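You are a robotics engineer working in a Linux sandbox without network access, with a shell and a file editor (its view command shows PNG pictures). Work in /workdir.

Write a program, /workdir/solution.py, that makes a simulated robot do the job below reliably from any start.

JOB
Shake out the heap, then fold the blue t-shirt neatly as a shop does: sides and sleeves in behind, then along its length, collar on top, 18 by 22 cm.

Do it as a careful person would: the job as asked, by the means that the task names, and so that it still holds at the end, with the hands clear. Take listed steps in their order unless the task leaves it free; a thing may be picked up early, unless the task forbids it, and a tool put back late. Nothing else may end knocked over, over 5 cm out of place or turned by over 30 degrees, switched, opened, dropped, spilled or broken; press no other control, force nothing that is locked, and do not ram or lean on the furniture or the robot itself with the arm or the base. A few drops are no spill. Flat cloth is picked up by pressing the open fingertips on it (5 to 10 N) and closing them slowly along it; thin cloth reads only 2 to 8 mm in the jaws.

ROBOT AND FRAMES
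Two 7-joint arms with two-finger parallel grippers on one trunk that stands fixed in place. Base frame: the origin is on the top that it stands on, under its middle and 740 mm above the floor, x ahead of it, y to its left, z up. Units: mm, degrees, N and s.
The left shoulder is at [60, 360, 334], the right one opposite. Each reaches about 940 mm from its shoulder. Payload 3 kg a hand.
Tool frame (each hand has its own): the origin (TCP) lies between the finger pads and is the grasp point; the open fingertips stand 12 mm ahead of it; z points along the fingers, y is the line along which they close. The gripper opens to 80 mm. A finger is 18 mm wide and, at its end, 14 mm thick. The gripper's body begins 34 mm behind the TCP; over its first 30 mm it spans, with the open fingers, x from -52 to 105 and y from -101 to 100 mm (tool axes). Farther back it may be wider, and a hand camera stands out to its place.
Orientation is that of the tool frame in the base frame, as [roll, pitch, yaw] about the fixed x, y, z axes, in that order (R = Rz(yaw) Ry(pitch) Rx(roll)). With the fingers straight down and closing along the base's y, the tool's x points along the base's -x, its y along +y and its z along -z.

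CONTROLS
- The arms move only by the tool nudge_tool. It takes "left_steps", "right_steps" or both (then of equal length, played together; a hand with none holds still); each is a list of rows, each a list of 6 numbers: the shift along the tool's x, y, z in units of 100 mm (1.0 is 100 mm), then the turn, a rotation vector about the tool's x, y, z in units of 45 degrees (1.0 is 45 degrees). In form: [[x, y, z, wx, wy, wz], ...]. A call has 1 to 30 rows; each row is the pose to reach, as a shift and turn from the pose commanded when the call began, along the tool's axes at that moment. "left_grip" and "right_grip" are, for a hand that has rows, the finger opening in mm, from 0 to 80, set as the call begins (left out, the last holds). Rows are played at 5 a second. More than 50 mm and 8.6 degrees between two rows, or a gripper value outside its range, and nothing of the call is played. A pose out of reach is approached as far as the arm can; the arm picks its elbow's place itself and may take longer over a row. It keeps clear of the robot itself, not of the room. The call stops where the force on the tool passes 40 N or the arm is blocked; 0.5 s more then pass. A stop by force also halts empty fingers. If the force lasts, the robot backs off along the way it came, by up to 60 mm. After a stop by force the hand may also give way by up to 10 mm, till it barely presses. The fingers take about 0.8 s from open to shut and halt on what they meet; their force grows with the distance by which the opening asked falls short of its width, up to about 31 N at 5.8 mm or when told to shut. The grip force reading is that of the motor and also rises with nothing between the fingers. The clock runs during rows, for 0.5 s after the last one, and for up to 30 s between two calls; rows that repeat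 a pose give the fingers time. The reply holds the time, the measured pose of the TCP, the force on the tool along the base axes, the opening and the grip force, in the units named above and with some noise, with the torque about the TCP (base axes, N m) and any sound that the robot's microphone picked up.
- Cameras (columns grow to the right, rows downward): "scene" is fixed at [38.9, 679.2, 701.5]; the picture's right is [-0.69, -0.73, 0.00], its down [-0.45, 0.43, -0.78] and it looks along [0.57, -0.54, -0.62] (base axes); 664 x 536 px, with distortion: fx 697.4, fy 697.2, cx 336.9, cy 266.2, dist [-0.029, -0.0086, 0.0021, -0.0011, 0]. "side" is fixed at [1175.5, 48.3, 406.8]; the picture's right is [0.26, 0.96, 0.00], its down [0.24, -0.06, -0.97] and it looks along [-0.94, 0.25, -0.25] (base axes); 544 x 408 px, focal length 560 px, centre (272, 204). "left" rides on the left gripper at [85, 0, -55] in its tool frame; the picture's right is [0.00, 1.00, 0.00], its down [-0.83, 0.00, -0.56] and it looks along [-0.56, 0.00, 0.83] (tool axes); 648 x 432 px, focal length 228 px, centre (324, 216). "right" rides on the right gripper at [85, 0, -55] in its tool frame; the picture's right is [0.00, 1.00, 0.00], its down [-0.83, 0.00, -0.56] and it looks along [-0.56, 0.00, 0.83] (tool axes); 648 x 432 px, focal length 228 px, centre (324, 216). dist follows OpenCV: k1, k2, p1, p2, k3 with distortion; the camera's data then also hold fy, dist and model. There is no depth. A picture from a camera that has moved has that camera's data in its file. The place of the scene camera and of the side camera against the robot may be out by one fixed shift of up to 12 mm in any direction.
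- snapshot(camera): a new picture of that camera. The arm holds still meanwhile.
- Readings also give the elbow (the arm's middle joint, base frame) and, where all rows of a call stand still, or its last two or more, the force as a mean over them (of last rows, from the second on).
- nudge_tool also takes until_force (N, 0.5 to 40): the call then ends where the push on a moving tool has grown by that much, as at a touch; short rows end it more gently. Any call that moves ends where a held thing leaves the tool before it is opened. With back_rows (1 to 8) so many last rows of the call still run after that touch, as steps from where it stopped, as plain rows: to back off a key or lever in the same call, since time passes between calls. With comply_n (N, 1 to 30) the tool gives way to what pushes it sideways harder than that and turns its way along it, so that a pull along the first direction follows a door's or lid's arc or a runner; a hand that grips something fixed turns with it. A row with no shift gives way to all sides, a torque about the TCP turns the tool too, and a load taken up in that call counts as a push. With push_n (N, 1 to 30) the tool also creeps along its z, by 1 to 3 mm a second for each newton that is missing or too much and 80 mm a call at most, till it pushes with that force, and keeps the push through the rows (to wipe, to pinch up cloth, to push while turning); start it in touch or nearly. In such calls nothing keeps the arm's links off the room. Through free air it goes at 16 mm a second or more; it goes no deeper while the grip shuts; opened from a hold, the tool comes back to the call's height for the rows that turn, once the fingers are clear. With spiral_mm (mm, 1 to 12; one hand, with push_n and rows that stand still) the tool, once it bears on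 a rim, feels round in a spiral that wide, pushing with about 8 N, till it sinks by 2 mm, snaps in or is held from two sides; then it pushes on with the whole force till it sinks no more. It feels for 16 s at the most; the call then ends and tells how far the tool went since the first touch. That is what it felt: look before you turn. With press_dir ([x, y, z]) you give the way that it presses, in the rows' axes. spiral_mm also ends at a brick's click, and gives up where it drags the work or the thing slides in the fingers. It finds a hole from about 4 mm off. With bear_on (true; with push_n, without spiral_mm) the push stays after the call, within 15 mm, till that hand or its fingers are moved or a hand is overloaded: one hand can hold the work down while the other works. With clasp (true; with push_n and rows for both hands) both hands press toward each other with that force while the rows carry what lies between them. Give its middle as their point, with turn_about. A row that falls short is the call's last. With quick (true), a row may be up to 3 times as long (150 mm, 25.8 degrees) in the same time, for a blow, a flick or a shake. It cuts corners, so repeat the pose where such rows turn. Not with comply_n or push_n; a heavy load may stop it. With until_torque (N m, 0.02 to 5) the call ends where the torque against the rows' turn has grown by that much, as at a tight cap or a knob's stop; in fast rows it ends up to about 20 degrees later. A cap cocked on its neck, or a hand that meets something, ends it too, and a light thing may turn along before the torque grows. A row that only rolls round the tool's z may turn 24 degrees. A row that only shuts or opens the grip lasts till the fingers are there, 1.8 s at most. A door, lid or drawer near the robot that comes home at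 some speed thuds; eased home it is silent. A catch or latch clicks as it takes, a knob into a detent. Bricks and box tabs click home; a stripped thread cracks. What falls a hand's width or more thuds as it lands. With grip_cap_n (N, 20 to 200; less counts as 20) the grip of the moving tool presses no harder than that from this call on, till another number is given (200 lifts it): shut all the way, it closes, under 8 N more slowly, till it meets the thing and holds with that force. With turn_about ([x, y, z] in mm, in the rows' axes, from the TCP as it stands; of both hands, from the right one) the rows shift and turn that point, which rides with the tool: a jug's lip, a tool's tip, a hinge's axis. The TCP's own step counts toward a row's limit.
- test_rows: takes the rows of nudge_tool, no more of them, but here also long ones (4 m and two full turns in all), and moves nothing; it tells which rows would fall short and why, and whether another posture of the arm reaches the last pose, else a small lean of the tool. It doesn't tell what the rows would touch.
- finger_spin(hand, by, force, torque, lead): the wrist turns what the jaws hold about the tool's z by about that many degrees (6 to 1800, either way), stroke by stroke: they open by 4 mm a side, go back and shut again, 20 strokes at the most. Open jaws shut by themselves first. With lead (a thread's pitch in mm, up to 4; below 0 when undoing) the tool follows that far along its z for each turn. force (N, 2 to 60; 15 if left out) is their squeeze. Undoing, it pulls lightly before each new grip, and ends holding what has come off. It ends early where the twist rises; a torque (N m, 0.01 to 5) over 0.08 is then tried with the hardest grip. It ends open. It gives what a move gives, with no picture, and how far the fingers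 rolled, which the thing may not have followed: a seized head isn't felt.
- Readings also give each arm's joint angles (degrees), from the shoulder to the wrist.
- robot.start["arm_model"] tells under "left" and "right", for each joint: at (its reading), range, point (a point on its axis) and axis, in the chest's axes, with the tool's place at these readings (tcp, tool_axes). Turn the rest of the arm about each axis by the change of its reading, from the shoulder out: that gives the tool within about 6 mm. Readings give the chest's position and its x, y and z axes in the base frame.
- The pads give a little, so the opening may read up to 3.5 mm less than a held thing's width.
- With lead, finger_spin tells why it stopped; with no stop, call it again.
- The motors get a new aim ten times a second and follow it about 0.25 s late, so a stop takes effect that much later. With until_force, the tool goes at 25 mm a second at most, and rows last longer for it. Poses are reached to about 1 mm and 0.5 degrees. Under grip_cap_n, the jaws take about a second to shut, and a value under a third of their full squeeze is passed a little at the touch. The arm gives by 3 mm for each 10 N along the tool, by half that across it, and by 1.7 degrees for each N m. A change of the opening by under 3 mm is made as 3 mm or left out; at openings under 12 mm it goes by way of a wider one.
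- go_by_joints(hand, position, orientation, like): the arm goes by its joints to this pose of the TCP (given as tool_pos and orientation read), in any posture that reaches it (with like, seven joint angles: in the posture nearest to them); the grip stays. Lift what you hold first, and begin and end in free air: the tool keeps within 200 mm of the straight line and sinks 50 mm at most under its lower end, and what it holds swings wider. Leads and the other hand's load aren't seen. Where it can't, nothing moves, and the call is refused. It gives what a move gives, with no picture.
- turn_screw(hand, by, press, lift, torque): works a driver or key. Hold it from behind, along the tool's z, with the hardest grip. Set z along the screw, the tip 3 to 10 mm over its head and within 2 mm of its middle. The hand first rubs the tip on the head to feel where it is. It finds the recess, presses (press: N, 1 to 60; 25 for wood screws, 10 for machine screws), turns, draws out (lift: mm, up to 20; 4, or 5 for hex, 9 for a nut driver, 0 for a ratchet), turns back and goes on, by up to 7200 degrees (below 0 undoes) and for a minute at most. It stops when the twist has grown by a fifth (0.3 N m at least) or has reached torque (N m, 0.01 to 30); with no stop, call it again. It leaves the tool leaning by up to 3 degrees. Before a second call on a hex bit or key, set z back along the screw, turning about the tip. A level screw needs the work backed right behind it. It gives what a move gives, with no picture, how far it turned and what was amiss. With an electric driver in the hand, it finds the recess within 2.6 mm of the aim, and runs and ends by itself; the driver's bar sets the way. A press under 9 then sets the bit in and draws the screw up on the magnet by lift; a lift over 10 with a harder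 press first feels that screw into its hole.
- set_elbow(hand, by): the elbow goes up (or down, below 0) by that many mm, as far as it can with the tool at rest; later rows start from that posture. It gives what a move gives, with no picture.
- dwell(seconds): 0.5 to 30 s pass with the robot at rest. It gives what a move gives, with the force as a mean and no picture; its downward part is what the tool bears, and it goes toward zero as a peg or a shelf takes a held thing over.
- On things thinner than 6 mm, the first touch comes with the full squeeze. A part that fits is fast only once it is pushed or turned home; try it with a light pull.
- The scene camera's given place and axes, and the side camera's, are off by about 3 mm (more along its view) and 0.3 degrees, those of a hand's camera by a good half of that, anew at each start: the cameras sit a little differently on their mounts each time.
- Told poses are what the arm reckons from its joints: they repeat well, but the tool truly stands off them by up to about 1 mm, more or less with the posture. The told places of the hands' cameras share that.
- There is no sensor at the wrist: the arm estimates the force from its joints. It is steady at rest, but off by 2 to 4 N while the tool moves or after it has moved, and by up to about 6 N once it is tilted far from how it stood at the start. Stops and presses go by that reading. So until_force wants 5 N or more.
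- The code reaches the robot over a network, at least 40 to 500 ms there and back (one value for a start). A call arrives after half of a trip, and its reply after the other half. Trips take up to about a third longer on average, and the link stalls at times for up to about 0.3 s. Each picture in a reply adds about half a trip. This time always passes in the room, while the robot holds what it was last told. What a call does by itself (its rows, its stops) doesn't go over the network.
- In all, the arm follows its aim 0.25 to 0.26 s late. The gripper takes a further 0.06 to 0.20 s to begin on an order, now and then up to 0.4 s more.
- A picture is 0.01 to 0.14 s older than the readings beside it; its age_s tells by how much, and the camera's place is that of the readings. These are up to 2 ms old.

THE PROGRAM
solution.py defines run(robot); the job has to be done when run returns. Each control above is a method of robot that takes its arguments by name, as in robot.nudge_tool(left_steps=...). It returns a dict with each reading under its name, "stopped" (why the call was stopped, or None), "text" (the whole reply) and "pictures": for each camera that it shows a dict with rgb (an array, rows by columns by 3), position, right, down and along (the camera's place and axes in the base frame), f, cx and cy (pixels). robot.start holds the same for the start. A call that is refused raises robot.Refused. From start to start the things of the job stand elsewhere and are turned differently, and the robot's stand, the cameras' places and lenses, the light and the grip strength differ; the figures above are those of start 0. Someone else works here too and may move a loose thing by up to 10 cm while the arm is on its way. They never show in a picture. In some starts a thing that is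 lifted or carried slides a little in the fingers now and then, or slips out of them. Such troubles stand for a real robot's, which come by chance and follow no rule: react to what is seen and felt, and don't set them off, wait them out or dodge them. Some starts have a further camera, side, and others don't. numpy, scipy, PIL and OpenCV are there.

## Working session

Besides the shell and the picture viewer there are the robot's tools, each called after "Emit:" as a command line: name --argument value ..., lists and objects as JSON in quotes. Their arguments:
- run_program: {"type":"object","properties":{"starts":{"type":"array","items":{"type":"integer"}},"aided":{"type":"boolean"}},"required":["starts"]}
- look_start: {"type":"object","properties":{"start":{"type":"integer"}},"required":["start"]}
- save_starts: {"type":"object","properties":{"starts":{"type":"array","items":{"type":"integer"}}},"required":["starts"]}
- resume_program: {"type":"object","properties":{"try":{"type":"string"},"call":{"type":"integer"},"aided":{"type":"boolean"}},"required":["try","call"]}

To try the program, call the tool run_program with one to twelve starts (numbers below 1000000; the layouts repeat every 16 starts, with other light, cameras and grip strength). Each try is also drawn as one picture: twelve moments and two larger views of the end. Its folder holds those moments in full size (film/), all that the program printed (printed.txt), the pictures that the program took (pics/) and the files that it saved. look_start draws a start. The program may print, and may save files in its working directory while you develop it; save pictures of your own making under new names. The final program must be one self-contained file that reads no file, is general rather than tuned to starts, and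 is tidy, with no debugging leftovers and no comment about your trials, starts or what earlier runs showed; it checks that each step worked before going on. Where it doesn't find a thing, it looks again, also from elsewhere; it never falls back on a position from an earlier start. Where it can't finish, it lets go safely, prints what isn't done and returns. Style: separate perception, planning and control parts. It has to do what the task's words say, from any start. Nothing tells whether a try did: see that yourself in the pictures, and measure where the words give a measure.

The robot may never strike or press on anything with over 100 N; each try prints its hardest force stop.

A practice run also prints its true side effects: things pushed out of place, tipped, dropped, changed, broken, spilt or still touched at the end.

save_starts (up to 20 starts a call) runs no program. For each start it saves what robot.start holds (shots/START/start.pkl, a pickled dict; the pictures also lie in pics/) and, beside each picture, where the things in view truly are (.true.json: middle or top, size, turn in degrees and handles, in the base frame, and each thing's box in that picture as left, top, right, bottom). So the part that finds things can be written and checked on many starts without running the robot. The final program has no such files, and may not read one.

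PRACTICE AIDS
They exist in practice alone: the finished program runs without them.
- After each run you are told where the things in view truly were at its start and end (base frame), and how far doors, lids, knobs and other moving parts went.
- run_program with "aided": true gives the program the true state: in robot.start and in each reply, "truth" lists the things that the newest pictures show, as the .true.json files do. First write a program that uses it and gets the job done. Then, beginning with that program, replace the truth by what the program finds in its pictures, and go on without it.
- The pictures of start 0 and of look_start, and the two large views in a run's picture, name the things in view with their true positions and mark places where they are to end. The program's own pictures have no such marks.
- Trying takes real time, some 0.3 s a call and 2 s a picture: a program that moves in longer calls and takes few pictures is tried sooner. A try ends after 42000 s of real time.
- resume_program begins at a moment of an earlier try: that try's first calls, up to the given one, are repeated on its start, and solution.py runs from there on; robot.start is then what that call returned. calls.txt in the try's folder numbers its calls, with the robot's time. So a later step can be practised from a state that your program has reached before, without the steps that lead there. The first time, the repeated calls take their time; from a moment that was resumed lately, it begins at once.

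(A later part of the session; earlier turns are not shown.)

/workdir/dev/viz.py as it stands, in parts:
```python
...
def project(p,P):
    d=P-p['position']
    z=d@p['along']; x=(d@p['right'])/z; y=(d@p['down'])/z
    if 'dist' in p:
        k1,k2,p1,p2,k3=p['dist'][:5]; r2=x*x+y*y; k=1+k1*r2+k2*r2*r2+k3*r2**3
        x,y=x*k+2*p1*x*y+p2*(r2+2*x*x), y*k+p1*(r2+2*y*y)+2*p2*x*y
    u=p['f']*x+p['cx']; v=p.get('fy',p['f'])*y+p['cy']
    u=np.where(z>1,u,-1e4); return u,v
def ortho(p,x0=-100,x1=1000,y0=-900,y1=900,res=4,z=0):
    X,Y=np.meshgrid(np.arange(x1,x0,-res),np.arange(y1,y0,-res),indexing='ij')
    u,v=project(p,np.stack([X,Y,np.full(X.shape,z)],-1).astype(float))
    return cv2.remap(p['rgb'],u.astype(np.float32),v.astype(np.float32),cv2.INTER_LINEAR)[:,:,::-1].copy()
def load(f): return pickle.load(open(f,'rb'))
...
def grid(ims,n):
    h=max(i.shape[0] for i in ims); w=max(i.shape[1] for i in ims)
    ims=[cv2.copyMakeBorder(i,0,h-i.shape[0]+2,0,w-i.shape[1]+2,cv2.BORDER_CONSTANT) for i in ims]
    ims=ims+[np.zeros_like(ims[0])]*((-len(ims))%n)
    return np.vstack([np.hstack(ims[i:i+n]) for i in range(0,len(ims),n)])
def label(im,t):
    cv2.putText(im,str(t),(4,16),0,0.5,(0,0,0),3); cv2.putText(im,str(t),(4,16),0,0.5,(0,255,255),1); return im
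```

View /workdir/v/a.png

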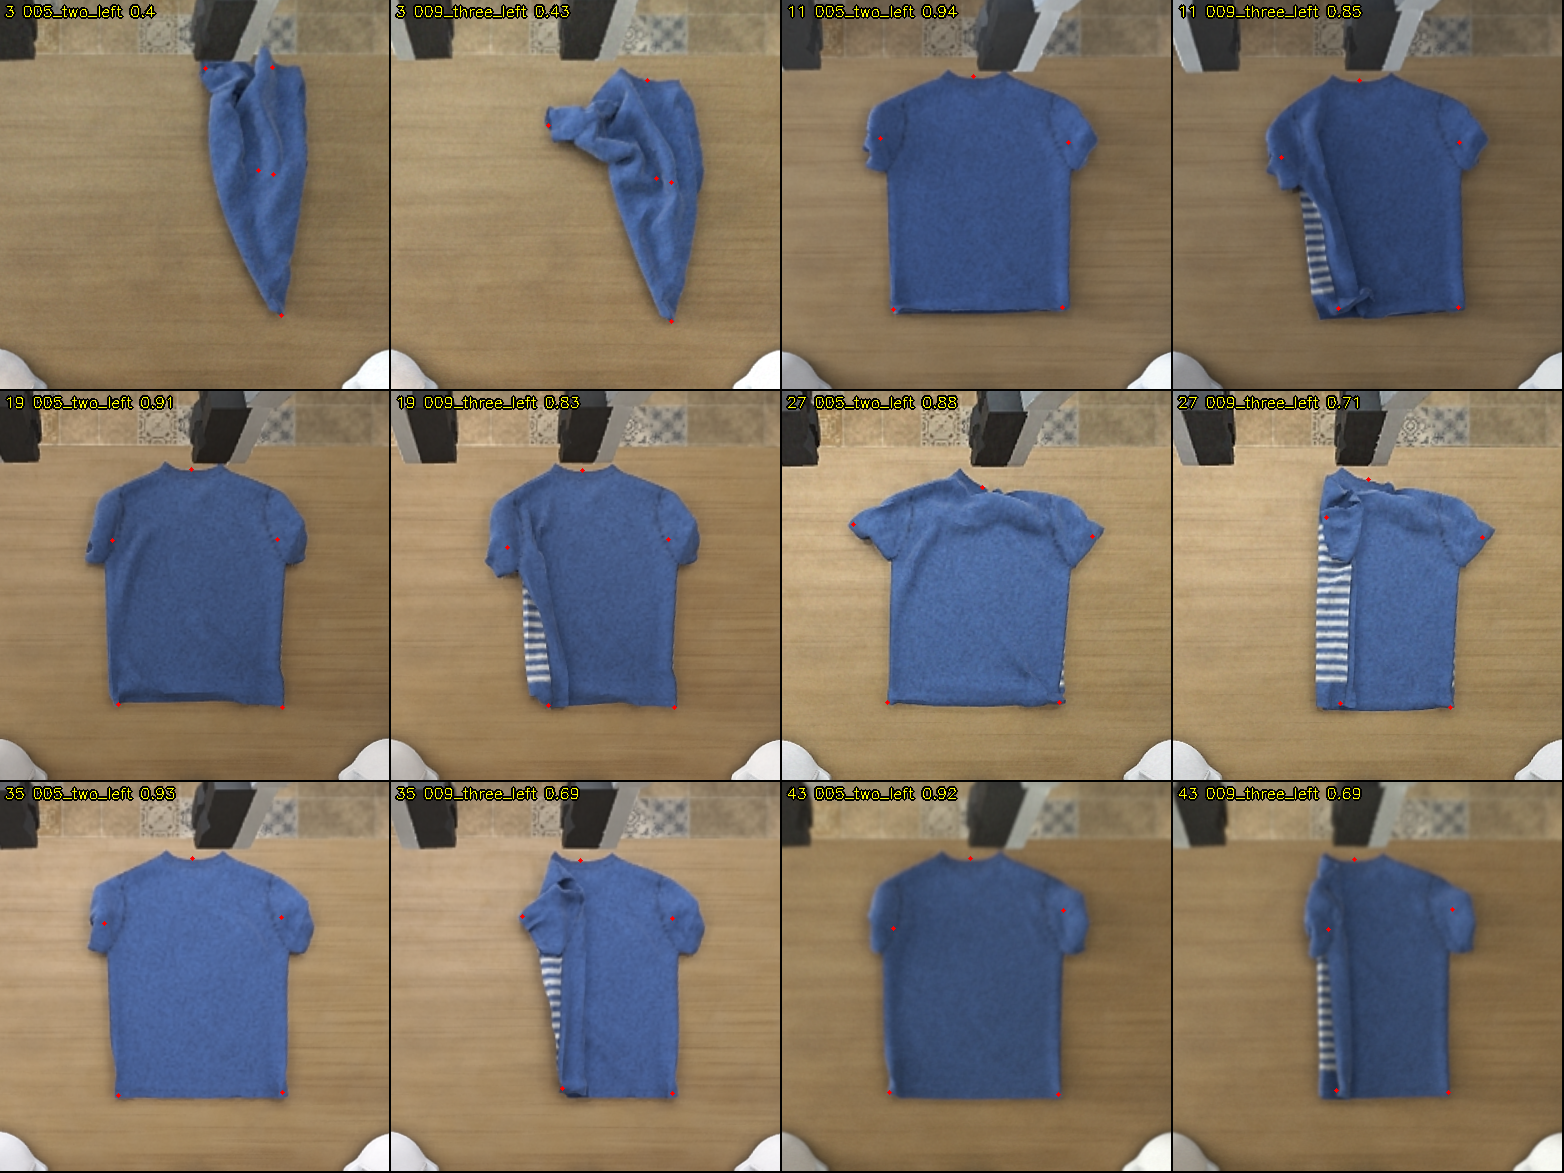

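```bash
cd /workdir/dev; python3 -c "
from viz import *
ims=[]
for s in (27,43,35):
  for pat in ('hung_scene','f_scene','f_side','e_side'):
    p=load(glob.glob(f'../runs/007_start{s}/snap*{pat}.pkl')[0]); T=p['truth'][0] if p['truth'] else None
    c=np.array(T['centre'] if T else [500,0,200],float); u,v=project(p,c); d=np.linalg.norm(c-p['position']); r=int(270*p['f']/d)
    im=cv2.getRectSubPix(p['rgb'][:,:,::-1].copy(),(2*r,int(1.6*r)),(float(u),float(v)))
    ims.append(label(cv2.resize(im,(400,320),interpolation=cv2.INTER_CUBIC),f'{s} {pat}'))
cv2.imwrite('../v/a.png',grid(ims,4))
print(T)
"; for s in 11 19 35 43; do grep -E '^(pressed|closed|two|folded|three)' ../runs/007_start$s/log.txt | sed -E 's/w [0-9]+ //; s/\[[0-9.]+, -?[0-9.]+, ([0-9.]+)\] F/z\1 F/g' | cut -c1-190 | awk '/^(pressed|closed|folded)/{print substr($0,1,85);next}{print}'; done
```

```text
{'name': 'blue t-shirt', 'centre': [422.0, -25.0, 7.0], 'corners': [[206.0, 54.0, 13.0], [200.0, -157.0, 13.0], [574.0, -161.0, 5.0], [632.0, 62.0, 10.0]], 'top_z': 31.0, 'own_corners': [[200.0, -157.0, 13.0], [208.0, 42.0, 13.0], [518.0, 113.0, 14.0], [515.0, -156.0, 5.0]], 'lies_open': 0.69, 'neck': [619.0, 9.0, 2.0]}
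pressed t 5.4 l z18.7 F[0, 0, 2] gap 40.0 r z19.0 F[1, -1, 6] gap 40.0 [[523, -21, 1]
closed t 7.3 l z19.6 F[-1, 0, 3] gap 4.4 r z19.3 F[1, 1, 5] gap 5.9 [[523, -22, 1], [
pressed t 21.6 l z18.4 F[-1, -1, 1] gap 40.3 r z18.5 F[0, -1, 0] gap 40.3 [[356, -180
closed t 22.8 l z18.3 F[-1, -1, 1] gap 2.2 r z18.7 F[0, 0, 1] gap 2.6 [[370, -177, 1]
two t 41.3 l z479.9 F[-1, -1, -1] gap 44.4 r z479.4 F[1, 1, -1] gap 44.4 [[207, -155, 4], [203, 149, 12], [511, 173, 7], [504, -165, 12]] [623, 6, 4] 0.94 34.0
pressed t 48.4 l z15.2 F[-1, -1, 1] gap 35.5 r z16.4 F[1, 0, 1] gap 35.5 [[207, -155,
closed t 54.0 l z15.3 F[-1, -1, 1] gap 0.0 r z16.8 F[1, 0, 0] gap 2.6 [[206, -156, 4]
folded t 56.3 l z22.5 F[0, 1, 0] gap 0.0 r z23.1 F[1, 1, 1] gap 2.6 [[206, -164, 3], 
three t 63.4 l z480.8 F[0, 0, 0] gap 30.0 r z480.3 F[2, 1, 0] gap 29.6 [[206, -164, 4], [204, 53, 14], [477, 155, 7], [504, -165, 12]] [616, 15, 3] 0.85 34.0
pressed t 5.3 l z18.8 F[-1, 1, 2] gap 40.0 r z19.1 F[-2, 0, 3] gap 39.9 [[505, -15, 1
closed t 6.5 l z18.8 F[0, -1, 1] gap 4.5 r z19.4 F[-1, 0, 3] gap 5.9 [[505, -17, 1], 
pressed t 20.1 l z16.0 F[0, 2, 0] gap 39.6 r z17.0 F[1, 2, 0] gap 39.6 [[355, -173, 2
closed t 25.6 l z16.0 F[-1, 0, 1] gap 2.7 r z17.2 F[1, 2, 0] gap 3.6 [[355, -173, 12]
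two t 41.5 l z480.7 F[0, 0, -1] gap 44.7 r z479.8 F[1, -1, 1] gap 44.9 [[191, -159, 11], [195, 137, 2], [491, 148, 5], [492, -150, 11]] [618, 5, 2] 0.91 31.0
pressed t 49.4 l z17.7 F[-1, 0, 1] gap 34.8 r z17.7 F[1, 1, 1] gap 34.8 [[191, -159, 
closed t 51.4 l z17.7 F[-1, 0, 1] gap 0.0 r z17.8 F[1, 1, 2] gap 2.3 [[191, -159, 11]
folded t 54.4 l z22.7 F[0, 1, 2] gap 0.0 r z23.5 F[1, 0, 2] gap 2.3 [[191, -160, 10],
three t 66.8 l z480.7 F[0, 2, 0] gap 30.0 r z481.0 F[2, 1, 0] gap 30.3 [[191, -160, 10], [194, 66, 15], [479, 140, 6], [492, -150, 11]] [617, 5, 2] 0.83 31.0
pressed t 5.4 l z19.2 F[2, 1, 2] gap 40.1 r z19.5 F[0, -1, 3] gap 40.1 [[505, -15, 1]
closed t 6.6 l z18.6 F[1, 1, 6] gap 4.2 r z19.1 F[1, -1, 5] gap 5.9 [[505, -16, 1], [
pressed t 20.6 l z17.9 F[2, 1, 1] gap 39.9 r z18.6 F[1, -1, 2] gap 39.7 [[352, -179, 
closed t 26.2 l z16.4 F[1, 1, 7] gap 2.3 r z15.2 F[0, -2, 7] gap 2.7 [[353, -175, 2],
two t 42.3 l z479.1 F[0, 0, -2] gap 44.6 r z480.5 F[0, 0, -2] gap 45.0 [[201, -159, 12], [196, 137, 5], [505, 162, 6], [516, -156, 5]] [623, 3, 2] 0.93 34.0
pressed t 48.8 l z18.5 F[2, 0, 1] gap 34.8 r z17.8 F[0, -1, 2] gap 35.0 [[201, -159, 
closed t 54.4 l z15.0 F[1, 2, 7] gap 2.1 r z15.6 F[1, -2, 7] gap 6.3 [[200, -157, 13]
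folded t 57.2 l z20.0 F[-1, 1, 1] gap 2.1 r z21.0 F[2, 0, 2] gap 4.8 [[200, -158, 13]
three t 63.5 l z480.9 F[2, 0, -1] gap 30.0 r z479.9 F[1, 0, 0] gap 29.8 [[200, -157, 13], [208, 42, 13], [518, 113, 14], [515, -156, 5]] [619, 9, 2] 0.69 31.0
pressed t 5.6 l z16.9 F[-1, 0, 2] gap 40.0 r z20.7 F[0, 0, 5] gap 40.0 [[523, -20, 1]
closed t 7.0 l z17.2 F[-1, 0, 3] gap 4.2 r z20.8 F[1, 0, 6] gap 5.8 [[523, -21, 1], [
pressed t 23.0 l z16.1 F[0, 0, 0] gap 40.0 r z18.7 F[0, 0, 1] gap 40.6 [[362, -171, 2
closed t 28.8 l z16.4 F[0, -1, 2] gap 3.8 r z17.7 F[-1, -1, 2] gap 2.6 [[364, -159, 2
two t 46.0 l z480.6 F[0, 2, 0] gap 44.8 r z480.5 F[-3, -3, 0] gap 44.8 [[198, -148, 2], [201, 156, 2], [497, 150, 7], [529, -156, 4]] [622, 11, 2] 0.92 30.0
pressed t 53.6 l z16.9 F[-1, 1, 3] gap 34.9 r z18.5 F[-2, -2, 2] gap 34.6 [[198, -148
closed t 55.8 l z17.3 F[0, 0, 3] gap 4.2 r z18.5 F[-2, -2, 2] gap 3.2 [[199, -145, 2]
folded t 58.3 l z22.8 F[-1, 1, 4] gap 4.2 r z23.5 F[-1, 0, 4] gap 3.2 [[199, -145, 2]
three t 64.8 l z479.8 F[-1, -1, 0] gap 30.1 r z481.4 F[-2, -2, 0] gap 30.4 [[202, -145, 2], [204, 56, 13], [494, 71, 13], [530, -153, 4]] [621, 24, 2] 0.69 32.0
```

View /workdir/v/a.png

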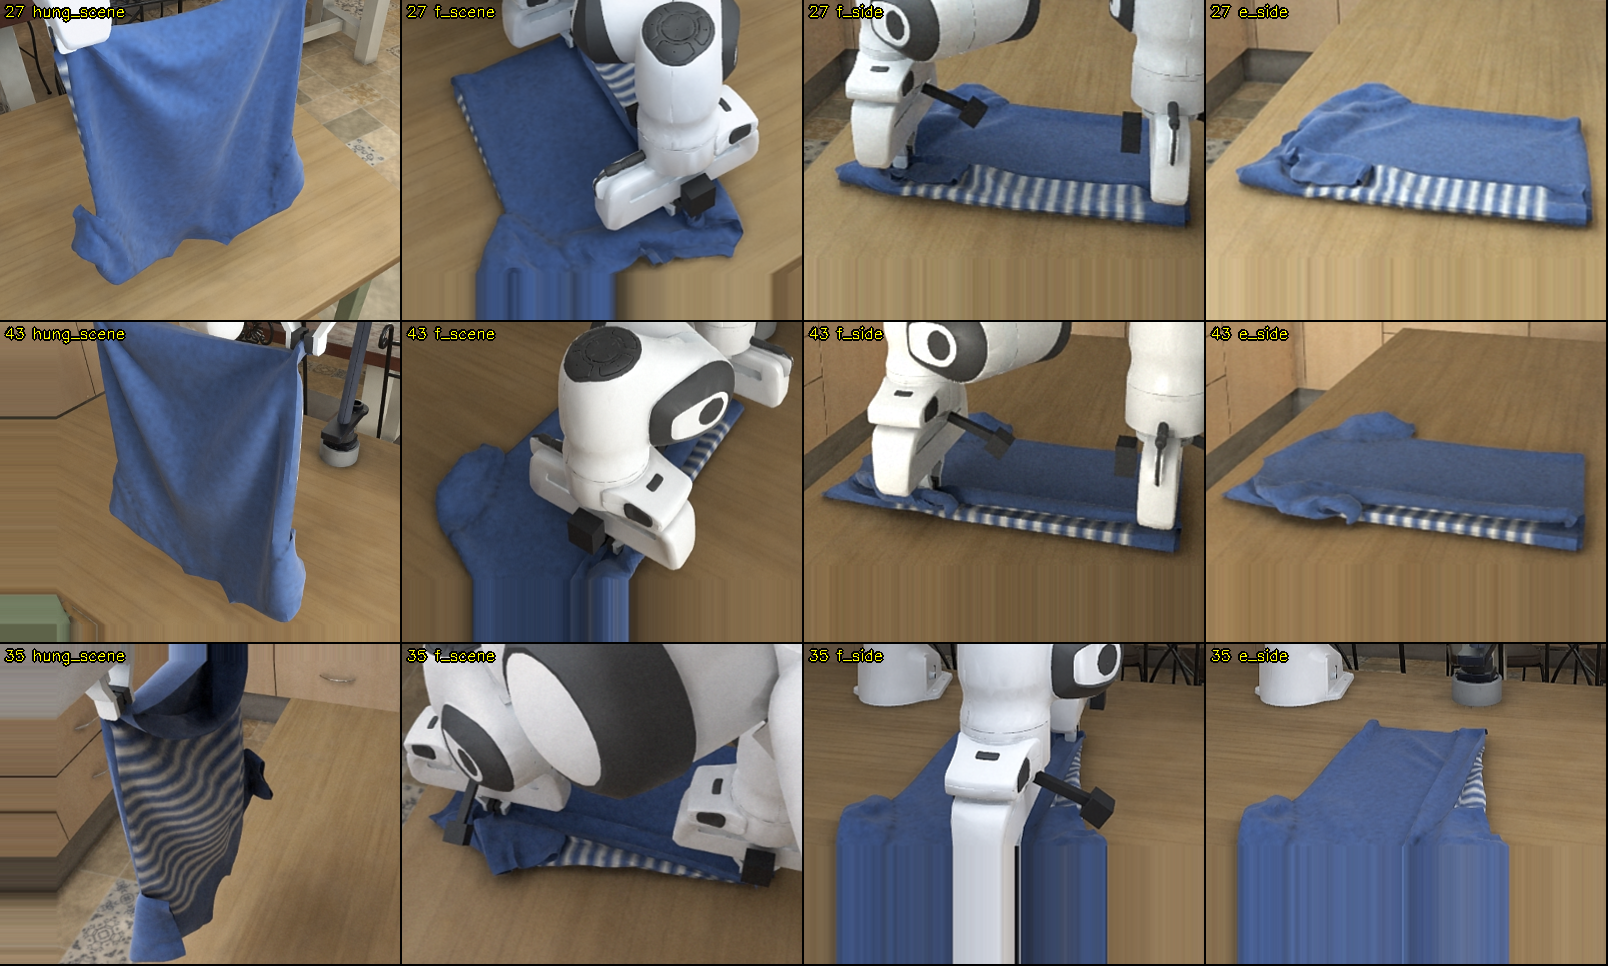

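```bash
cd /workdir/dev; cat > p1_head.py <<'EOF'
"""Shake out a heaped t-shirt and fold it shop style with two arms.

The shirt is opened by two corners of its outline, taken up again by the hem, shaken and laid
on its striped front. Both sides are folded onto the plain back, then the collar end is folded
over the hem. The hand cameras look at the result of every step before the next is chosen.

Lengths are in mm and angles in degrees, in the base frame. A tool pose is
[x, y, z, yaw, tilt, roll]: with all angles zero the fingers point down and close along y.
"""
from dataclasses import dataclass

import cv2
import numpy as np
from scipy import ndimage
from scipy.spatial.transform import Rotation

HANDS = ("left", "right")
SIDE = {"left": 1.0, "right": -1.0}
UP = np.array([0.0, 0.0, 1.0])

FOLDED_WIDTH, FOLDED_LENGTH = 180.0, 220.0
HEM_WIDTH, SHIRT_LENGTH, SLEEVE_SPAN = 315.0, 435.0, 420.0


# ---------------------------------------------------------------- geometry

def dot(a, b):
    return (a * b).sum(-1)


def norm(v):
    return np.linalg.norm(v, axis=-1)


def unit(v):
    return v / np.maximum(norm(v), 1e-9)[..., None]


def left_of(v):
    return np.stack([-v[..., 1], v[..., 0]], -1)


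def heading(v):
    return np.degrees(np.arctan2(v[..., 1], v[..., 0]))


def direction(angle):
    return np.stack([np.cos(np.radians(angle)), np.sin(np.radians(angle))], -1)


@dataclass
class Frame:
    """Axes on the table: u runs from the hem to the collar, v to the left of it."""
    origin: np.ndarray
    along: np.ndarray

    @property
    def across(self):
        return left_of(self.along)

    def to_base(self, uv):
        return self.origin + np.asarray(uv, float) @ np.array([self.along, self.across])

    def from_base(self, xy):
        return (np.asarray(xy, float) - self.origin) @ np.array([self.along, self.across]).T

EOF
cat > p2_perc.py <<'EOF'

# ---------------------------------------------------------------- perception

CELL = 2.0
GRID = np.stack(np.meshgrid(np.arange(0, 1000, CELL), np.arange(-850, 850, CELL), indexing="ij"), -1)
FEET = np.array([[0, 0, 55], [60, 360, 80], [60, -360, 80]], float)
FINGER_ROW = 0.63


def disc(radius):
    size = 2 * int(round(radius / CELL)) + 1
    return cv2.getStructuringElement(cv2.MORPH_ELLIPSE, (size, size))


def sample(image, points):
    cells = np.round((np.asarray(points) - GRID[0, 0]) / CELL).astype(int)
    cells = np.clip(cells, 0, np.array(image.shape[:2]) - 1)
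    return image[cells[..., 0], cells[..., 1]]


def foot_clearance(points):
    return (norm(points[..., None, :] - FEET[:, :2]) - FEET[:, 2]).min(-1)


class View:
    """A hand camera's picture as a map of the table's plane."""

    def __init__(self, picture, height=4.0):
        rays = np.dstack([GRID, np.full(GRID.shape[:2], height)]) - picture["position"]
        depth = np.maximum(rays @ picture["along"], 1.0)
        column = picture["cx"] + picture["f"] * (rays @ picture["right"]) / depth
        row = picture["cy"] + picture["f"] * (rays @ picture["down"]) / depth
        rows, columns = picture["rgb"].shape[:2]
        self.seen = (column > 1) & (column < columns - 2) & (row > 1) & (row < FINGER_ROW * rows)
        rgb = cv2.remap(picture["rgb"], column.astype(np.float32), row.astype(np.float32), cv2.INTER_LINEAR)
        self.log = np.log(cv2.GaussianBlur(rgb.astype(np.float32), (0, 0), 0.7) + 6)
        self.tint = self.log[..., 2] - self.log[..., 0]
EOF
cat p1_head.py p2_perc.py > /tmp/perc.py; cat > t1.py <<'EOF'
from viz import *
exec(open('/tmp/perc.py').read())
ims=[]
for s in [2,3,5,6,7,8,9,11,12,13,14,15]:
    V=[View(load(f),0) for f in sorted(glob.glob(f'../runs/004_start{s}/snap*'))]
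    E=[]
    for w in V:
        g=w.log.mean(2); 
        e=np.abs(cv2.GaussianBlur(g,(0,0),1.2)-cv2.GaussianBlur(g,(0,0),4))+2*np.abs(cv2.GaussianBlur(w.tint,(0,0),1.5)-cv2.GaussianBlur(w.tint,(0,0),5))
        E.append(cv2.GaussianBlur(e,(0,0),3))
    d=cv2.GaussianBlur(V[0].log-V[1].log,(0,0),1.5); d=np.abs(d-cv2.GaussianBlur(d,(0,0),10)).mean(2); d=cv2.GaussianBlur(d,(0,0),3)
    if s in (2,5,8,9,12,13):
      for e in (np.minimum(*E),np.maximum(*E),d):
        im=cv2.applyColorMap(np.clip(e/0.08*255,0,255).astype(np.uint8),cv2.COLORMAP_JET); im[~(V[0].seen&V[1].seen)]=0
        ims.append(label(cv2.resize(im[::-1,::-1],None,fx=.5,fy=.5,interpolation=cv2.INTER_AREA),s))
    T=load(f'../shots/{s}/start.pkl'); c=np.array(load(glob.glob(f'../runs/004_start{s}/snap*')[0])['truth'][0]['centre'][:2])
    r=norm(GRID-c)
    print(s,[(np.median(w.tint[(r>150)&(r<200)]).round(2).item(),np.percentile(w.tint[r<90],[5,25,75,95]).round(2).tolist(),np.percentile(w.tint[(r>200)&w.seen&(GRID[...,0]>200)],[99,99.9]).round(2).tolist()) for w in V])
cv2.imwrite('../v/a.png',grid(ims,3))
EOF
python3 t1.py
```

```text
2 [(-0.5299999713897705, [-0.29, 0.04, 0.34, 0.62], [-0.13, -0.1]), (-0.5400000214576721, [-0.31, 0.03, 0.31, 0.55], [-0.13, -0.1])]
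3 [(-0.4300000071525574, [-0.21, 0.12, 0.4, 0.7], [-0.07, -0.04]), (-0.3799999952316284, [-0.18, 0.12, 0.47, 0.69], [-0.04, 0.0])]
5 [(-0.44999998807907104, [-0.1, 0.06, 0.35, 0.58], [-0.17, -0.13]), (-0.3499999940395355, [-0.13, 0.09, 0.42, 0.61], [-0.11, -0.09])]
6 [(-0.3400000035762787, [-0.2, 0.18, 0.53, 0.78], [0.02, 0.08]), (-0.3499999940395355, [-0.06, 0.18, 0.45, 0.72], [0.02, 0.07])]
7 [(-0.5699999928474426, [-0.43, -0.01, 0.26, 0.53], [-0.21, -0.18]), (-0.47999998927116394, [-0.13, 0.08, 0.34, 0.61], [-0.1, -0.06])]
8 [(-0.5600000023841858, [-0.46, -0.02, 0.28, 0.52], [-0.2, -0.14]), (-0.4399999976158142, [-0.16, 0.11, 0.35, 0.66], [-0.08, -0.05])]
9 [(-0.550000011920929, [-0.09, 0.06, 0.35, 0.61], [-0.12, -0.08]), (-0.4699999988079071, [-0.21, 0.08, 0.37, 0.61], [-0.05, 0.0])]
11 [(-0.41999998688697815, [-0.2, 0.16, 0.46, 0.74], [-0.02, 0.01]), (-0.38999998569488525, [-0.11, 0.17, 0.51, 0.73], [-0.02, 0.05])]
12 [(-0.30000001192092896, [-0.23, 0.17, 0.5, 0.75], [-0.01, 0.05]), (-0.30000001192092896, [-0.17, 0.22, 0.55, 0.8], [0.04, 0.09])]
13 [(-0.5699999928474426, [-0.29, 0.0, 0.16, 0.49], [-0.18, -0.16]), (-0.3700000047683716, [-0.11, 0.07, 0.4, 0.6], [-0.06, -0.0])]
14 [(-0.3199999928474426, [-0.17, 0.16, 0.51, 0.75], [0.02, 0.08]), (-0.41999998688697815, [-0.21, 0.1, 0.35, 0.62], [-0.07, -0.03])]
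15 [(-0.3400000035762787, [-0.26, 0.15, 0.46, 0.69], [-0.06, 0.0]), (-0.3700000047683716, [-0.25, 0.14, 0.39, 0.68], [-0.04, 0.01])]
```

View /workdir/v/a.png

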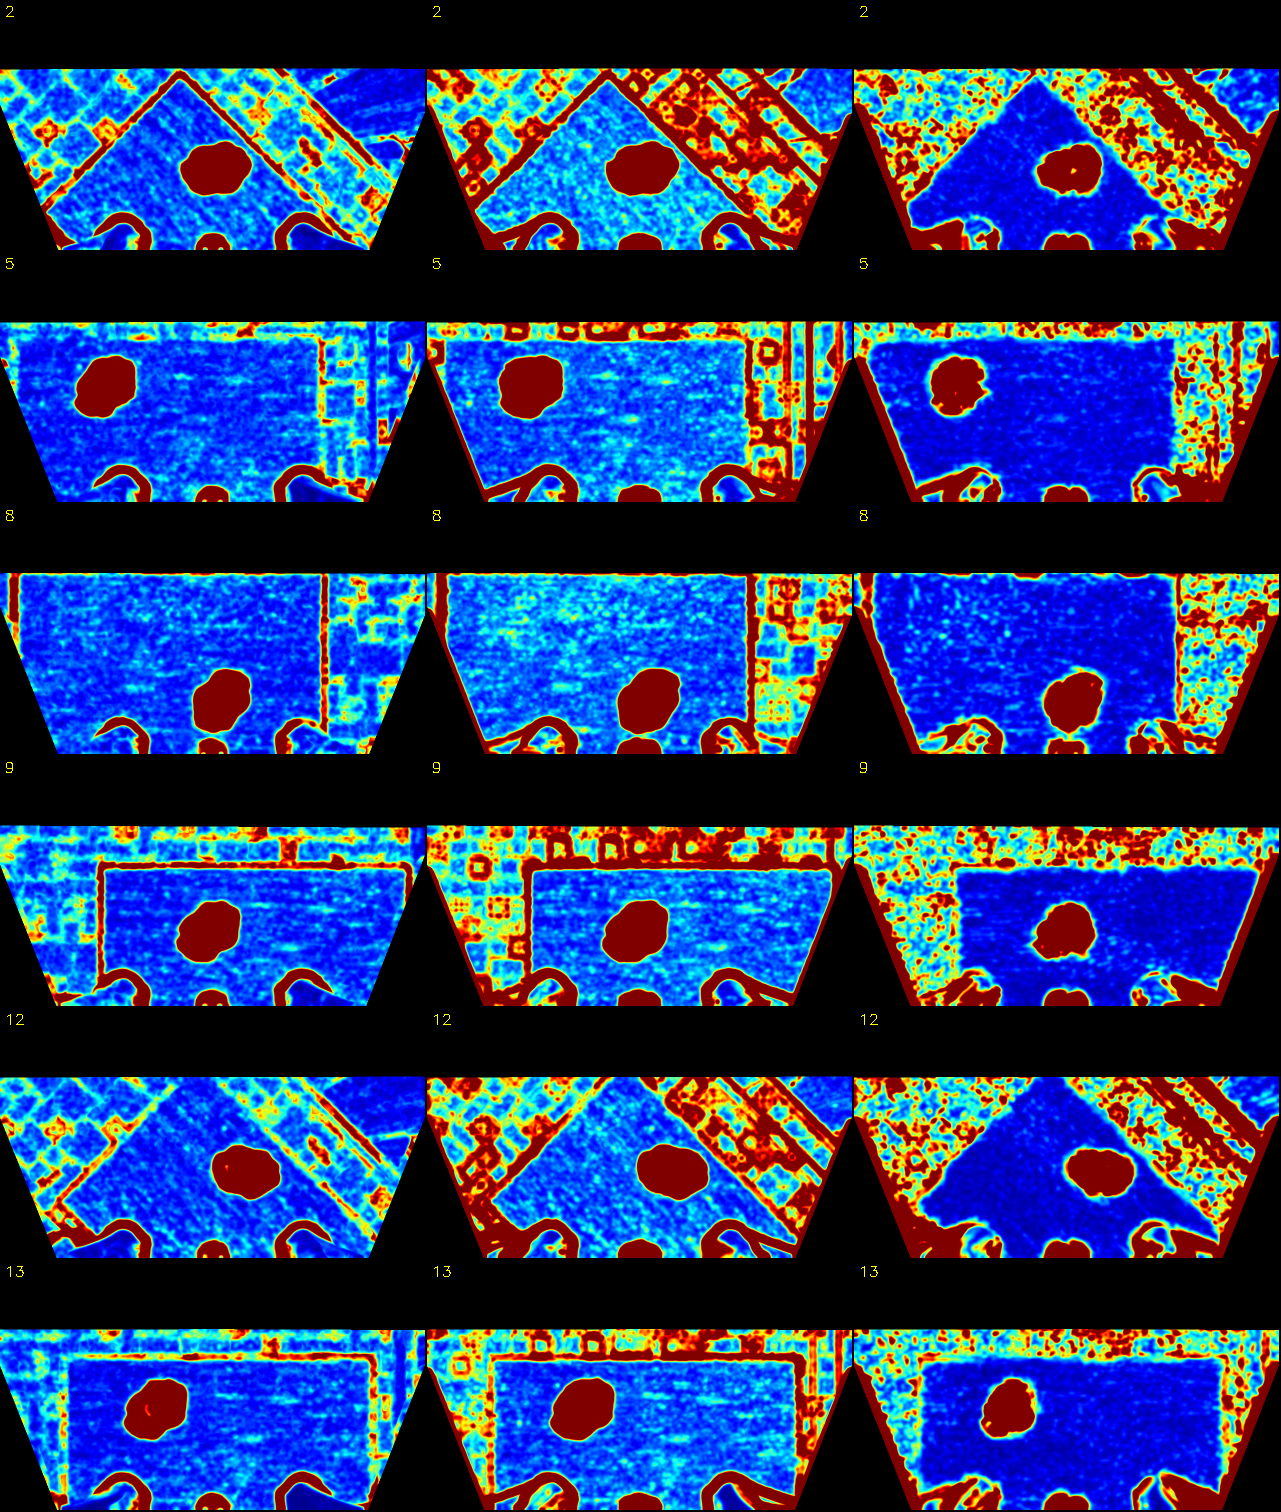

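```bash
cd /workdir/dev; cat > p2_perc.py <<'EOF'

# ---------------------------------------------------------------- perception

CELL = 2.0
GRID = np.stack(np.meshgrid(np.arange(0, 1000, CELL), np.arange(-850, 850, CELL), indexing="ij"), -1)
FEET = np.array([[0, 0, 55], [60, 360, 80], [60, -360, 80]], float)  # x, y, radius of mast and arms
FINGER_ROW = 0.63  # share of a hand camera's rows that the gripper leaves free
STRIDE = 3.0  # between the points of an outline


def blur(image, millimetres):
    return cv2.GaussianBlur(image.astype(np.float32), (0, 0), millimetres / CELL)


def disc(radius):
    size = 2 * int(round(radius / CELL)) + 1
    return cv2.getStructuringElement(cv2.MORPH_ELLIPSE, (size, size))


def grow(mask, radius):
    return cv2.dilate(mask.astype(np.uint8), disc(radius)) > 0


def shrink(mask, radius):
    return ~grow(~mask, radius)


def sample(image, points):
    cells = np.round((np.asarray(points) - GRID[0, 0]) / CELL).astype(int)
    cells = np.clip(cells, 0, np.array(image.shape[:2]) - 1)
    return image[cells[..., 0], cells[..., 1]]


def foot_clearance(points):
    return (norm(points[..., None, :] - FEET[:, :2]) - FEET[:, 2]).min(-1)


class View:
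    """A hand camera's picture, mapped onto a level plane just over the table."""

    def __init__(self, picture, height):
        rays = np.dstack([GRID, np.full(GRID.shape[:2], height)]) - picture["position"]
        depth = np.maximum(rays @ picture["along"], 1.0)
        column = picture["cx"] + picture["f"] * (rays @ picture["right"]) / depth
        row = picture["cy"] + picture["f"] * (rays @ picture["down"]) / depth
        rows, columns = picture["rgb"].shape[:2]
        self.seen = (column > 1) & (column < columns - 2) & (row > 1) & (row < FINGER_ROW * rows)
        rgb = cv2.remap(picture["rgb"], column.astype(np.float32), row.astype(np.float32), cv2.INTER_LINEAR)
        self.log = np.log(blur(rgb, 1.4) + 6)
        tint = self.log[..., 2] - self.log[..., 0]
        warm = tint[self.seen]
        tint -= np.median(warm[warm < np.percentile(warm, 10) + 0.25])
        self.blue = self.seen & (tint > 0.75)
        self.cloth = self.seen & (tint > 0.42) & grow(self.blue, 14)
        self.cloth |= shrink(grow(self.blue, 12), 12) & (tint > 0.25)

    def stripes(self, shirt):
        """The white lines that only the shirt's front has."""
        red = self.log[..., 0]
        ground = red[self.blue & shirt]
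        if not ground.size:
            return np.zeros_like(shirt)
        ridge = blur(red, 2) - blur(cv2.erode(red, disc(12)), 4)
        return shrink(shirt, 6) & self.seen & (red > np.median(ground) + 0.4) & (ridge > 0.35)


@dataclass
class Table:
    frame: Frame
    low: np.ndarray
    high: np.ndarray

    def margin(self, points):
        """How far points lie inside the table's edges."""
        uv = self.frame.from_base(points)
        return np.minimum(uv - self.low, self.high - uv).min(-1)


def find_table(pictures):
    """The rectangle in which two views agree when they are mapped onto the table's height."""
    first, second = (View(picture, 0.0) for picture in pictures)
    change = blur(first.log - second.log, 3)
    mismatch = np.log(blur(np.abs(change - blur(change, 20)).mean(-1), 5) + 1e-4)
    known = shrink(first.seen & second.seen, 20) & ~grow(first.blue | second.blue, 45)
    known &= (foot_clearance(GRID) > 60) & (GRID[..., 0] > 120)
    if known.sum() < 20000:
        return None
    threshold = np.mean(np.percentile(mismatch[known], [15, 85]))
    known[::2] = known[:, ::2] = False
    points, vote = GRID[known], np.clip(threshold - mismatch[known], -0.3, 0.3)
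    edges, middle = np.arange(-1400, 1401, 5.0), 280
    best, table = 0.0, None
    for angle in np.arange(0, 90, 1.0):
        frame = Frame(np.array([200.0, 0.0]), direction(angle))
        sums = np.histogram2d(*frame.from_base(points).T, (edges, edges), weights=vote)[0]
        sums = np.pad(sums.cumsum(0).cumsum(1), ((1, 0), (1, 0)))
        low, high = [middle - 30] * 2, [middle + 30] * 2
        for axis in (0, 1) * 3:
            band = sums.take(high[1 - axis], 1 - axis) - sums.take(low[1 - axis], 1 - axis)
            low[axis] = band[:middle].argmin()
            high[axis] = len(band) - 1 - band[:middle:-1].argmax()
        score = band[high[1]] - band[low[1]]
        if score > best:
            best, table = score, Table(frame, edges[low], edges[high])
    return table


@dataclass
class Corner:
    index: int
    point: np.ndarray
    inward: np.ndarray
    turn: float


class Sight:
    """The shirt as it lies: its footprint, stripes, outline (anticlockwise) and corners."""

    def __init__(self, views, mask):
        self.mask = mask
        self.area = mask.sum() * CELL ** 2
        self.centre = GRID[mask].mean(0)
        self.whole = not (grow(mask, 8) & ~np.any([view.seen for view in views], 0)).any()
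        self.stripes = np.any([view.stripes(mask) for view in views], 0)
        self.outline = self._trace()
        self.corners = self._corners()

    def _trace(self):
        contours = cv2.findContours(self.mask.astype(np.uint8), cv2.RETR_EXTERNAL, cv2.CHAIN_APPROX_NONE)[0]
        cells = max(contours, key=len)[:, 0]
        points = ndimage.gaussian_filter1d(GRID[cells[:, 1], cells[:, 0]], 1.0, axis=0, mode="wrap")
        if dot(left_of(points), np.roll(points, -1, 0)).sum() < 0:
            points = points[::-1]
        points = np.vstack([points, points[0]])
        run = np.r_[0, norm(np.diff(points, axis=0)).cumsum()]
        even = np.arange(0, run[-1], STRIDE)
        return np.stack([np.interp(even, run, column) for column in points.T], -1)

    def _corners(self, reach=9):
        before = unit(self.outline - np.roll(self.outline, reach, 0))
        after = unit(np.roll(self.outline, -reach, 0) - self.outline)
        turn = np.degrees(np.arctan2(dot(left_of(before), after), dot(before, after)))
        peak = (turn == ndimage.maximum_filter1d(turn, 2 * reach + 1, mode="wrap")) & (turn > 38)
        return [Corner(i, self.outline[i], unit(after[i] - before[i]), turn[i]) for i in np.flatnonzero(peak)]

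    def striped(self, points):
        """The share of these points that lie in the striped print."""
        return sample(grow(self.stripes, 6), points).mean()


def find_shirt(pictures, height=5.0):
    """The largest blue patch that all views show, or None."""
    views = [View(picture, height) for picture in pictures]
    mask = np.any([view.cloth for view in views], 0) & (foot_clearance(GRID) > 0)
    mask &= np.all([ndimage.binary_fill_holes(view.cloth) | ~view.seen for view in views], 0)
    labels, count = ndimage.label(grow(shrink(mask, 3), 3))
    if not count:
        return None
    blue = np.any([view.blue for view in views], 0)
    sizes = ndimage.sum(blue, labels, np.arange(1, count + 1))
    if sizes.max() * CELL ** 2 < 4000:
        return None
    return Sight(views, ndimage.binary_fill_holes(labels == sizes.argmax() + 1))


def still_there(picture, sight, point):
    """Does a close view show cloth around this point, where the last look found it?"""
    view = View(picture, 5.0)
    expected = shrink(sight.mask, 5) & view.seen & (norm(GRID - point) < 35)
    return expected.sum() < 40 or view.cloth[expected].mean() > 0.7


@dataclass
class Hem:
    frame: Frame
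    width: float
    corners: tuple  # at +v, at -v
    face_up: bool
    doubt: float


def find_hem(sight):
    """The stretch of the outline that is most like the hem: straight, plain, between two corners."""
    hems = []
    count = len(sight.outline)
    for first in sight.corners:
        for second in sight.corners:
            width = norm(second.point - first.point)
            steps = (second.index - first.index) % count
            if not 0.82 * HEM_WIDTH < width < 1.11 * HEM_WIDTH or steps * STRIDE > 1.25 * width:
                continue
            edge = sight.outline[(first.index + np.arange(steps)) % count]
            frame = Frame((first.point + second.point) / 2, left_of(unit(second.point - first.point)))
            middle = edge[steps // 6:-steps // 6]
            body = middle + frame.along * np.arange(50, 95, 4)[:, None, None]
            doubt = (abs(width - HEM_WIDTH) / 22 + np.ptp(frame.from_base(edge)[:, 0]) / 16
                     + sum(max(72 - c.turn, c.turn - 115, 0) / 25 for c in (first, second))
                     + 4 * sight.striped(middle + 11 * frame.along)
                     + 4 * (1 - sample(sight.mask, body).mean()))
            hems.append(Hem(frame, width, (first, second), sight.striped(body) > 0.45, doubt))
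    return min((hem for hem in hems if hem.doubt < 4.2), key=lambda hem: hem.doubt, default=None)


class Shape:
    """An outline in axes fitted to its long sides, with the origin in the middle of the hem."""

    def __init__(self, sight, along, reach=230.0):
        self.sight = sight
        self.frame = Frame(sight.centre, along)
        for _ in range(4):
            self.points = self.frame.from_base(sight.outline)
            start = np.percentile(self.points[:, 0], 4)
            rows = start + np.arange(30, reach, 10)
            middles = np.array([(self.edge(u, 1) - self.edge(u, -1)) / 2 for u in rows])
            half = len(rows) // 2
            slope = np.median((middles[-half:] - middles[:half]) / (rows[-half] - rows[0]))
            origin = self.frame.to_base([start, np.median(middles - slope * (rows - start))])
            self.frame = Frame(origin, unit(self.frame.along + slope * self.frame.across))
        self.points = self.frame.from_base(sight.outline)
        self.length = self.points[:, 0].max()
        self.widths = np.array([self.edge(u, 1) + self.edge(u, -1) for u in np.arange(30, reach, 10)])
        self.width = np.median(self.widths)

    def edge(self, u, side):
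        """How far the cloth reaches to one side (+1 or -1) at this height."""
        away = np.abs(self.points[:, 0] - u)
        return (side * self.points[away <= away.min() + STRIDE, 1]).max()

    def end(self, v, way):
        """Where the cloth ends toward the collar (+1) or the hem (-1) on this line."""
        away = np.abs(self.points[:, 1] - v)
        return way * (way * self.points[away <= away.min() + STRIDE, 0]).max()

    def farthest(self, way, low=-np.inf, high=np.inf):
        """The point between two heights that lies farthest in a direction (u, v)."""
        part = self.points[(self.points[:, 0] > low) & (self.points[:, 0] < high)]
        return (part if len(part) else self.points)[((part if len(part) else self.points) @ way).argmax()]

    def striped(self, us, vs):
        return self.sight.striped(self.frame.to_base(np.stack(np.meshgrid(us, vs), -1)))


def flat_faults(shape):
    """What keeps a shirt from lying open on its front; empty if it is ready to be folded."""
    shoulders = [shape.end(v, 1) for v in (-90, 90)]
    checks = {
        "body not spread": shape.widths.min() > 0.9 * HEM_WIDTH and shape.widths.max() < 1.1 * HEM_WIDTH,
        "wrong length": abs(shape.length - SHIRT_LENGTH) < 28,
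        "hem not straight": np.ptp([shape.end(v, -1) for v in np.linspace(-110, 110, 9)]) < 28,
        "shoulders not spread": min(shoulders) > SHIRT_LENGTH - 52 and np.ptp(shoulders) < 28,
        "front showing": shape.striped(np.arange(50, 330, 4), np.arange(-110, 111, 4)) < 0.12,
    }
    return [fault for fault, fine in checks.items() if not fine]


def package_faults(shape):
    """What keeps the folded shirt from being a neat package of the right size, collar on top."""
    width, length = package_size(shape)
    chest = shape.striped(np.arange(length - 70, length - 15, 3), np.arange(-55, 56, 3))
    checks = {
        "wrong width": abs(width - FOLDED_WIDTH) < 20,
        "wrong length": abs(length - FOLDED_LENGTH) < 22,
        "not square": shape.sight.area > 0.82 * width * length,
        "front not on top": chest > 0.3,
    }
    return [fault for fault, fine in checks.items() if not fine]


def package_size(shape):
    length, width = np.ptp(shape.points, axis=0)
    return width, length

EOF
cat p1_head.py p2_perc.py > /tmp/perc.py; cat > draw.py <<'EOF'
from viz import *
def px(q,res,x1=760,y1=350): return (int(round((y1-q[1])/res)),int(round((x1-q[0])/res)))
def draw_sight(p,S,res=1.6,hem=None,box=(60,760,-350,350),M=None):
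    im=ortho(p,*box,res,5); f=lambda q:px(q,res,box[1],box[3])
    if S is None: return im
    if M:
        for q in M['GRID'][S.stripes][::5]:
            a=f(q)
            if 0<=a[0]<im.shape[1] and 0<=a[1]<im.shape[0]: im[a[1],a[0]]=(255,0,255)
    cv2.polylines(im,[np.array([f(q) for q in S.outline])],True,(0,255,0),1)
    for c in S.corners: cv2.line(im,f(c.point),f(c.point-c.inward*c.turn/4),(0,0,255),2)
    if hem: cv2.line(im,f(hem.corners[0].point),f(hem.corners[1].point),(0,255,255),2)
    return im
EOF
cat > t2.py <<'EOF'
from draw import *
import time
exec(open('/tmp/perc.py').read())
ims=[]; tabs={}
for s in [2,3,5,6,7,8,9,11,12,13,14,15]:
    P=[load(f) for f in sorted(glob.glob(f'../runs/004_start{s}/snap*'))]
    t=time.time(); T=find_table(P); t1=time.time(); S=find_shirt(P); t2=time.time()
    im=draw_sight(P[0],S,3,find_hem(S),(0,900,-650,650))
    q=T.frame.to_base([T.low,[T.low[0],T.high[1]],T.high,[T.high[0],T.low[1]]])
    cv2.polylines(im,[np.array([px(a,3,900,650) for a in q])],True,(255,255,0),1)
    ims.append(label(im,s)); tabs[s]=(T.frame.origin,T.frame.along,T.low,T.high)
print(t1-t,t2-t1); pickle.dump(tabs,open('tabs.pkl','wb'))
cv2.imwrite('../v/a.png',grid(ims,3))
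ims=[]
for d,tag in [(f'007_start{s}',t) for t in ('one','two') for s in (3,11,19,27,35,43)]+[(f'005_start{s}','00[56]') for s in (9,11,13)]+[('007_start27','three')]:
    P=[load(f) for f in sorted(glob.glob(f'../runs/{d}/snap*{tag}_*'))]
    S=find_shirt(P); H=find_hem(S); t=f'{d[4:]} '
    if H:
        sh=Shape(S,H.frame.along); t+=f'{H.doubt:.1f} {H.face_up}'; print(d,tag,round(H.width),round(sh.width),round(sh.length),[round(sh.end(v,1)) for v in (-90,0,90)],flat_faults(sh))
    ims.append(label(draw_sight(P[0],S,2,H,M=globals()),t))
cv2.imwrite('../v/b.png',grid(ims,4))
EOF
python3 t2.py
```

```text
0.5036225318908691 0.12639164924621582
007_start3 one 306 319 278 [273, 269, 265] ['body not spread', 'wrong length', 'shoulders not spread', 'front showing']
007_start11 one 312 320 267 [265, 262, 259] ['body not spread', 'wrong length', 'shoulders not spread', 'front showing']
007_start19 one 305 318 275 [271, 267, 263] ['body not spread', 'wrong length', 'shoulders not spread', 'front showing']
007_start27 one 305 313 276 [269, 260, 253] ['body not spread', 'wrong length', 'shoulders not spread', 'front showing']
007_start35 one 305 318 274 [272, 271, 269] ['body not spread', 'wrong length', 'shoulders not spread', 'front showing']
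007_start43 one 306 317 273 [269, 263, 257] ['body not spread', 'wrong length', 'shoulders not spread', 'front showing']
007_start11 two 309 318 416 [409, 416, 413] []
007_start19 two 303 311 420 [406, 418, 407] []
007_start27 two 301 312 419 [389, 394, 402] []
007_start35 two 301 314 428 [421, 427, 426] []
007_start43 two 305 314 427 [422, 424, 426] []
005_start9 00[56] 308 318 260 [258, 257, 238] ['body not spread', 'wrong length', 'shoulders not spread', 'front showing']
005_start11 00[56] 311 317 285 [285, 279, 267] ['body not spread', 'wrong length', 'shoulders not spread', 'front showing']
005_start13 00[56] 310 172 391 [385, 325, 256] ['body not spread', 'wrong length', 'hem not straight', 'shoulders not spread', 'front showing']
007_start27 three 326 398 295 [290, 285, 279] ['body not spread', 'wrong length', 'hem not straight', 'shoulders not spread', 'front showing']
```

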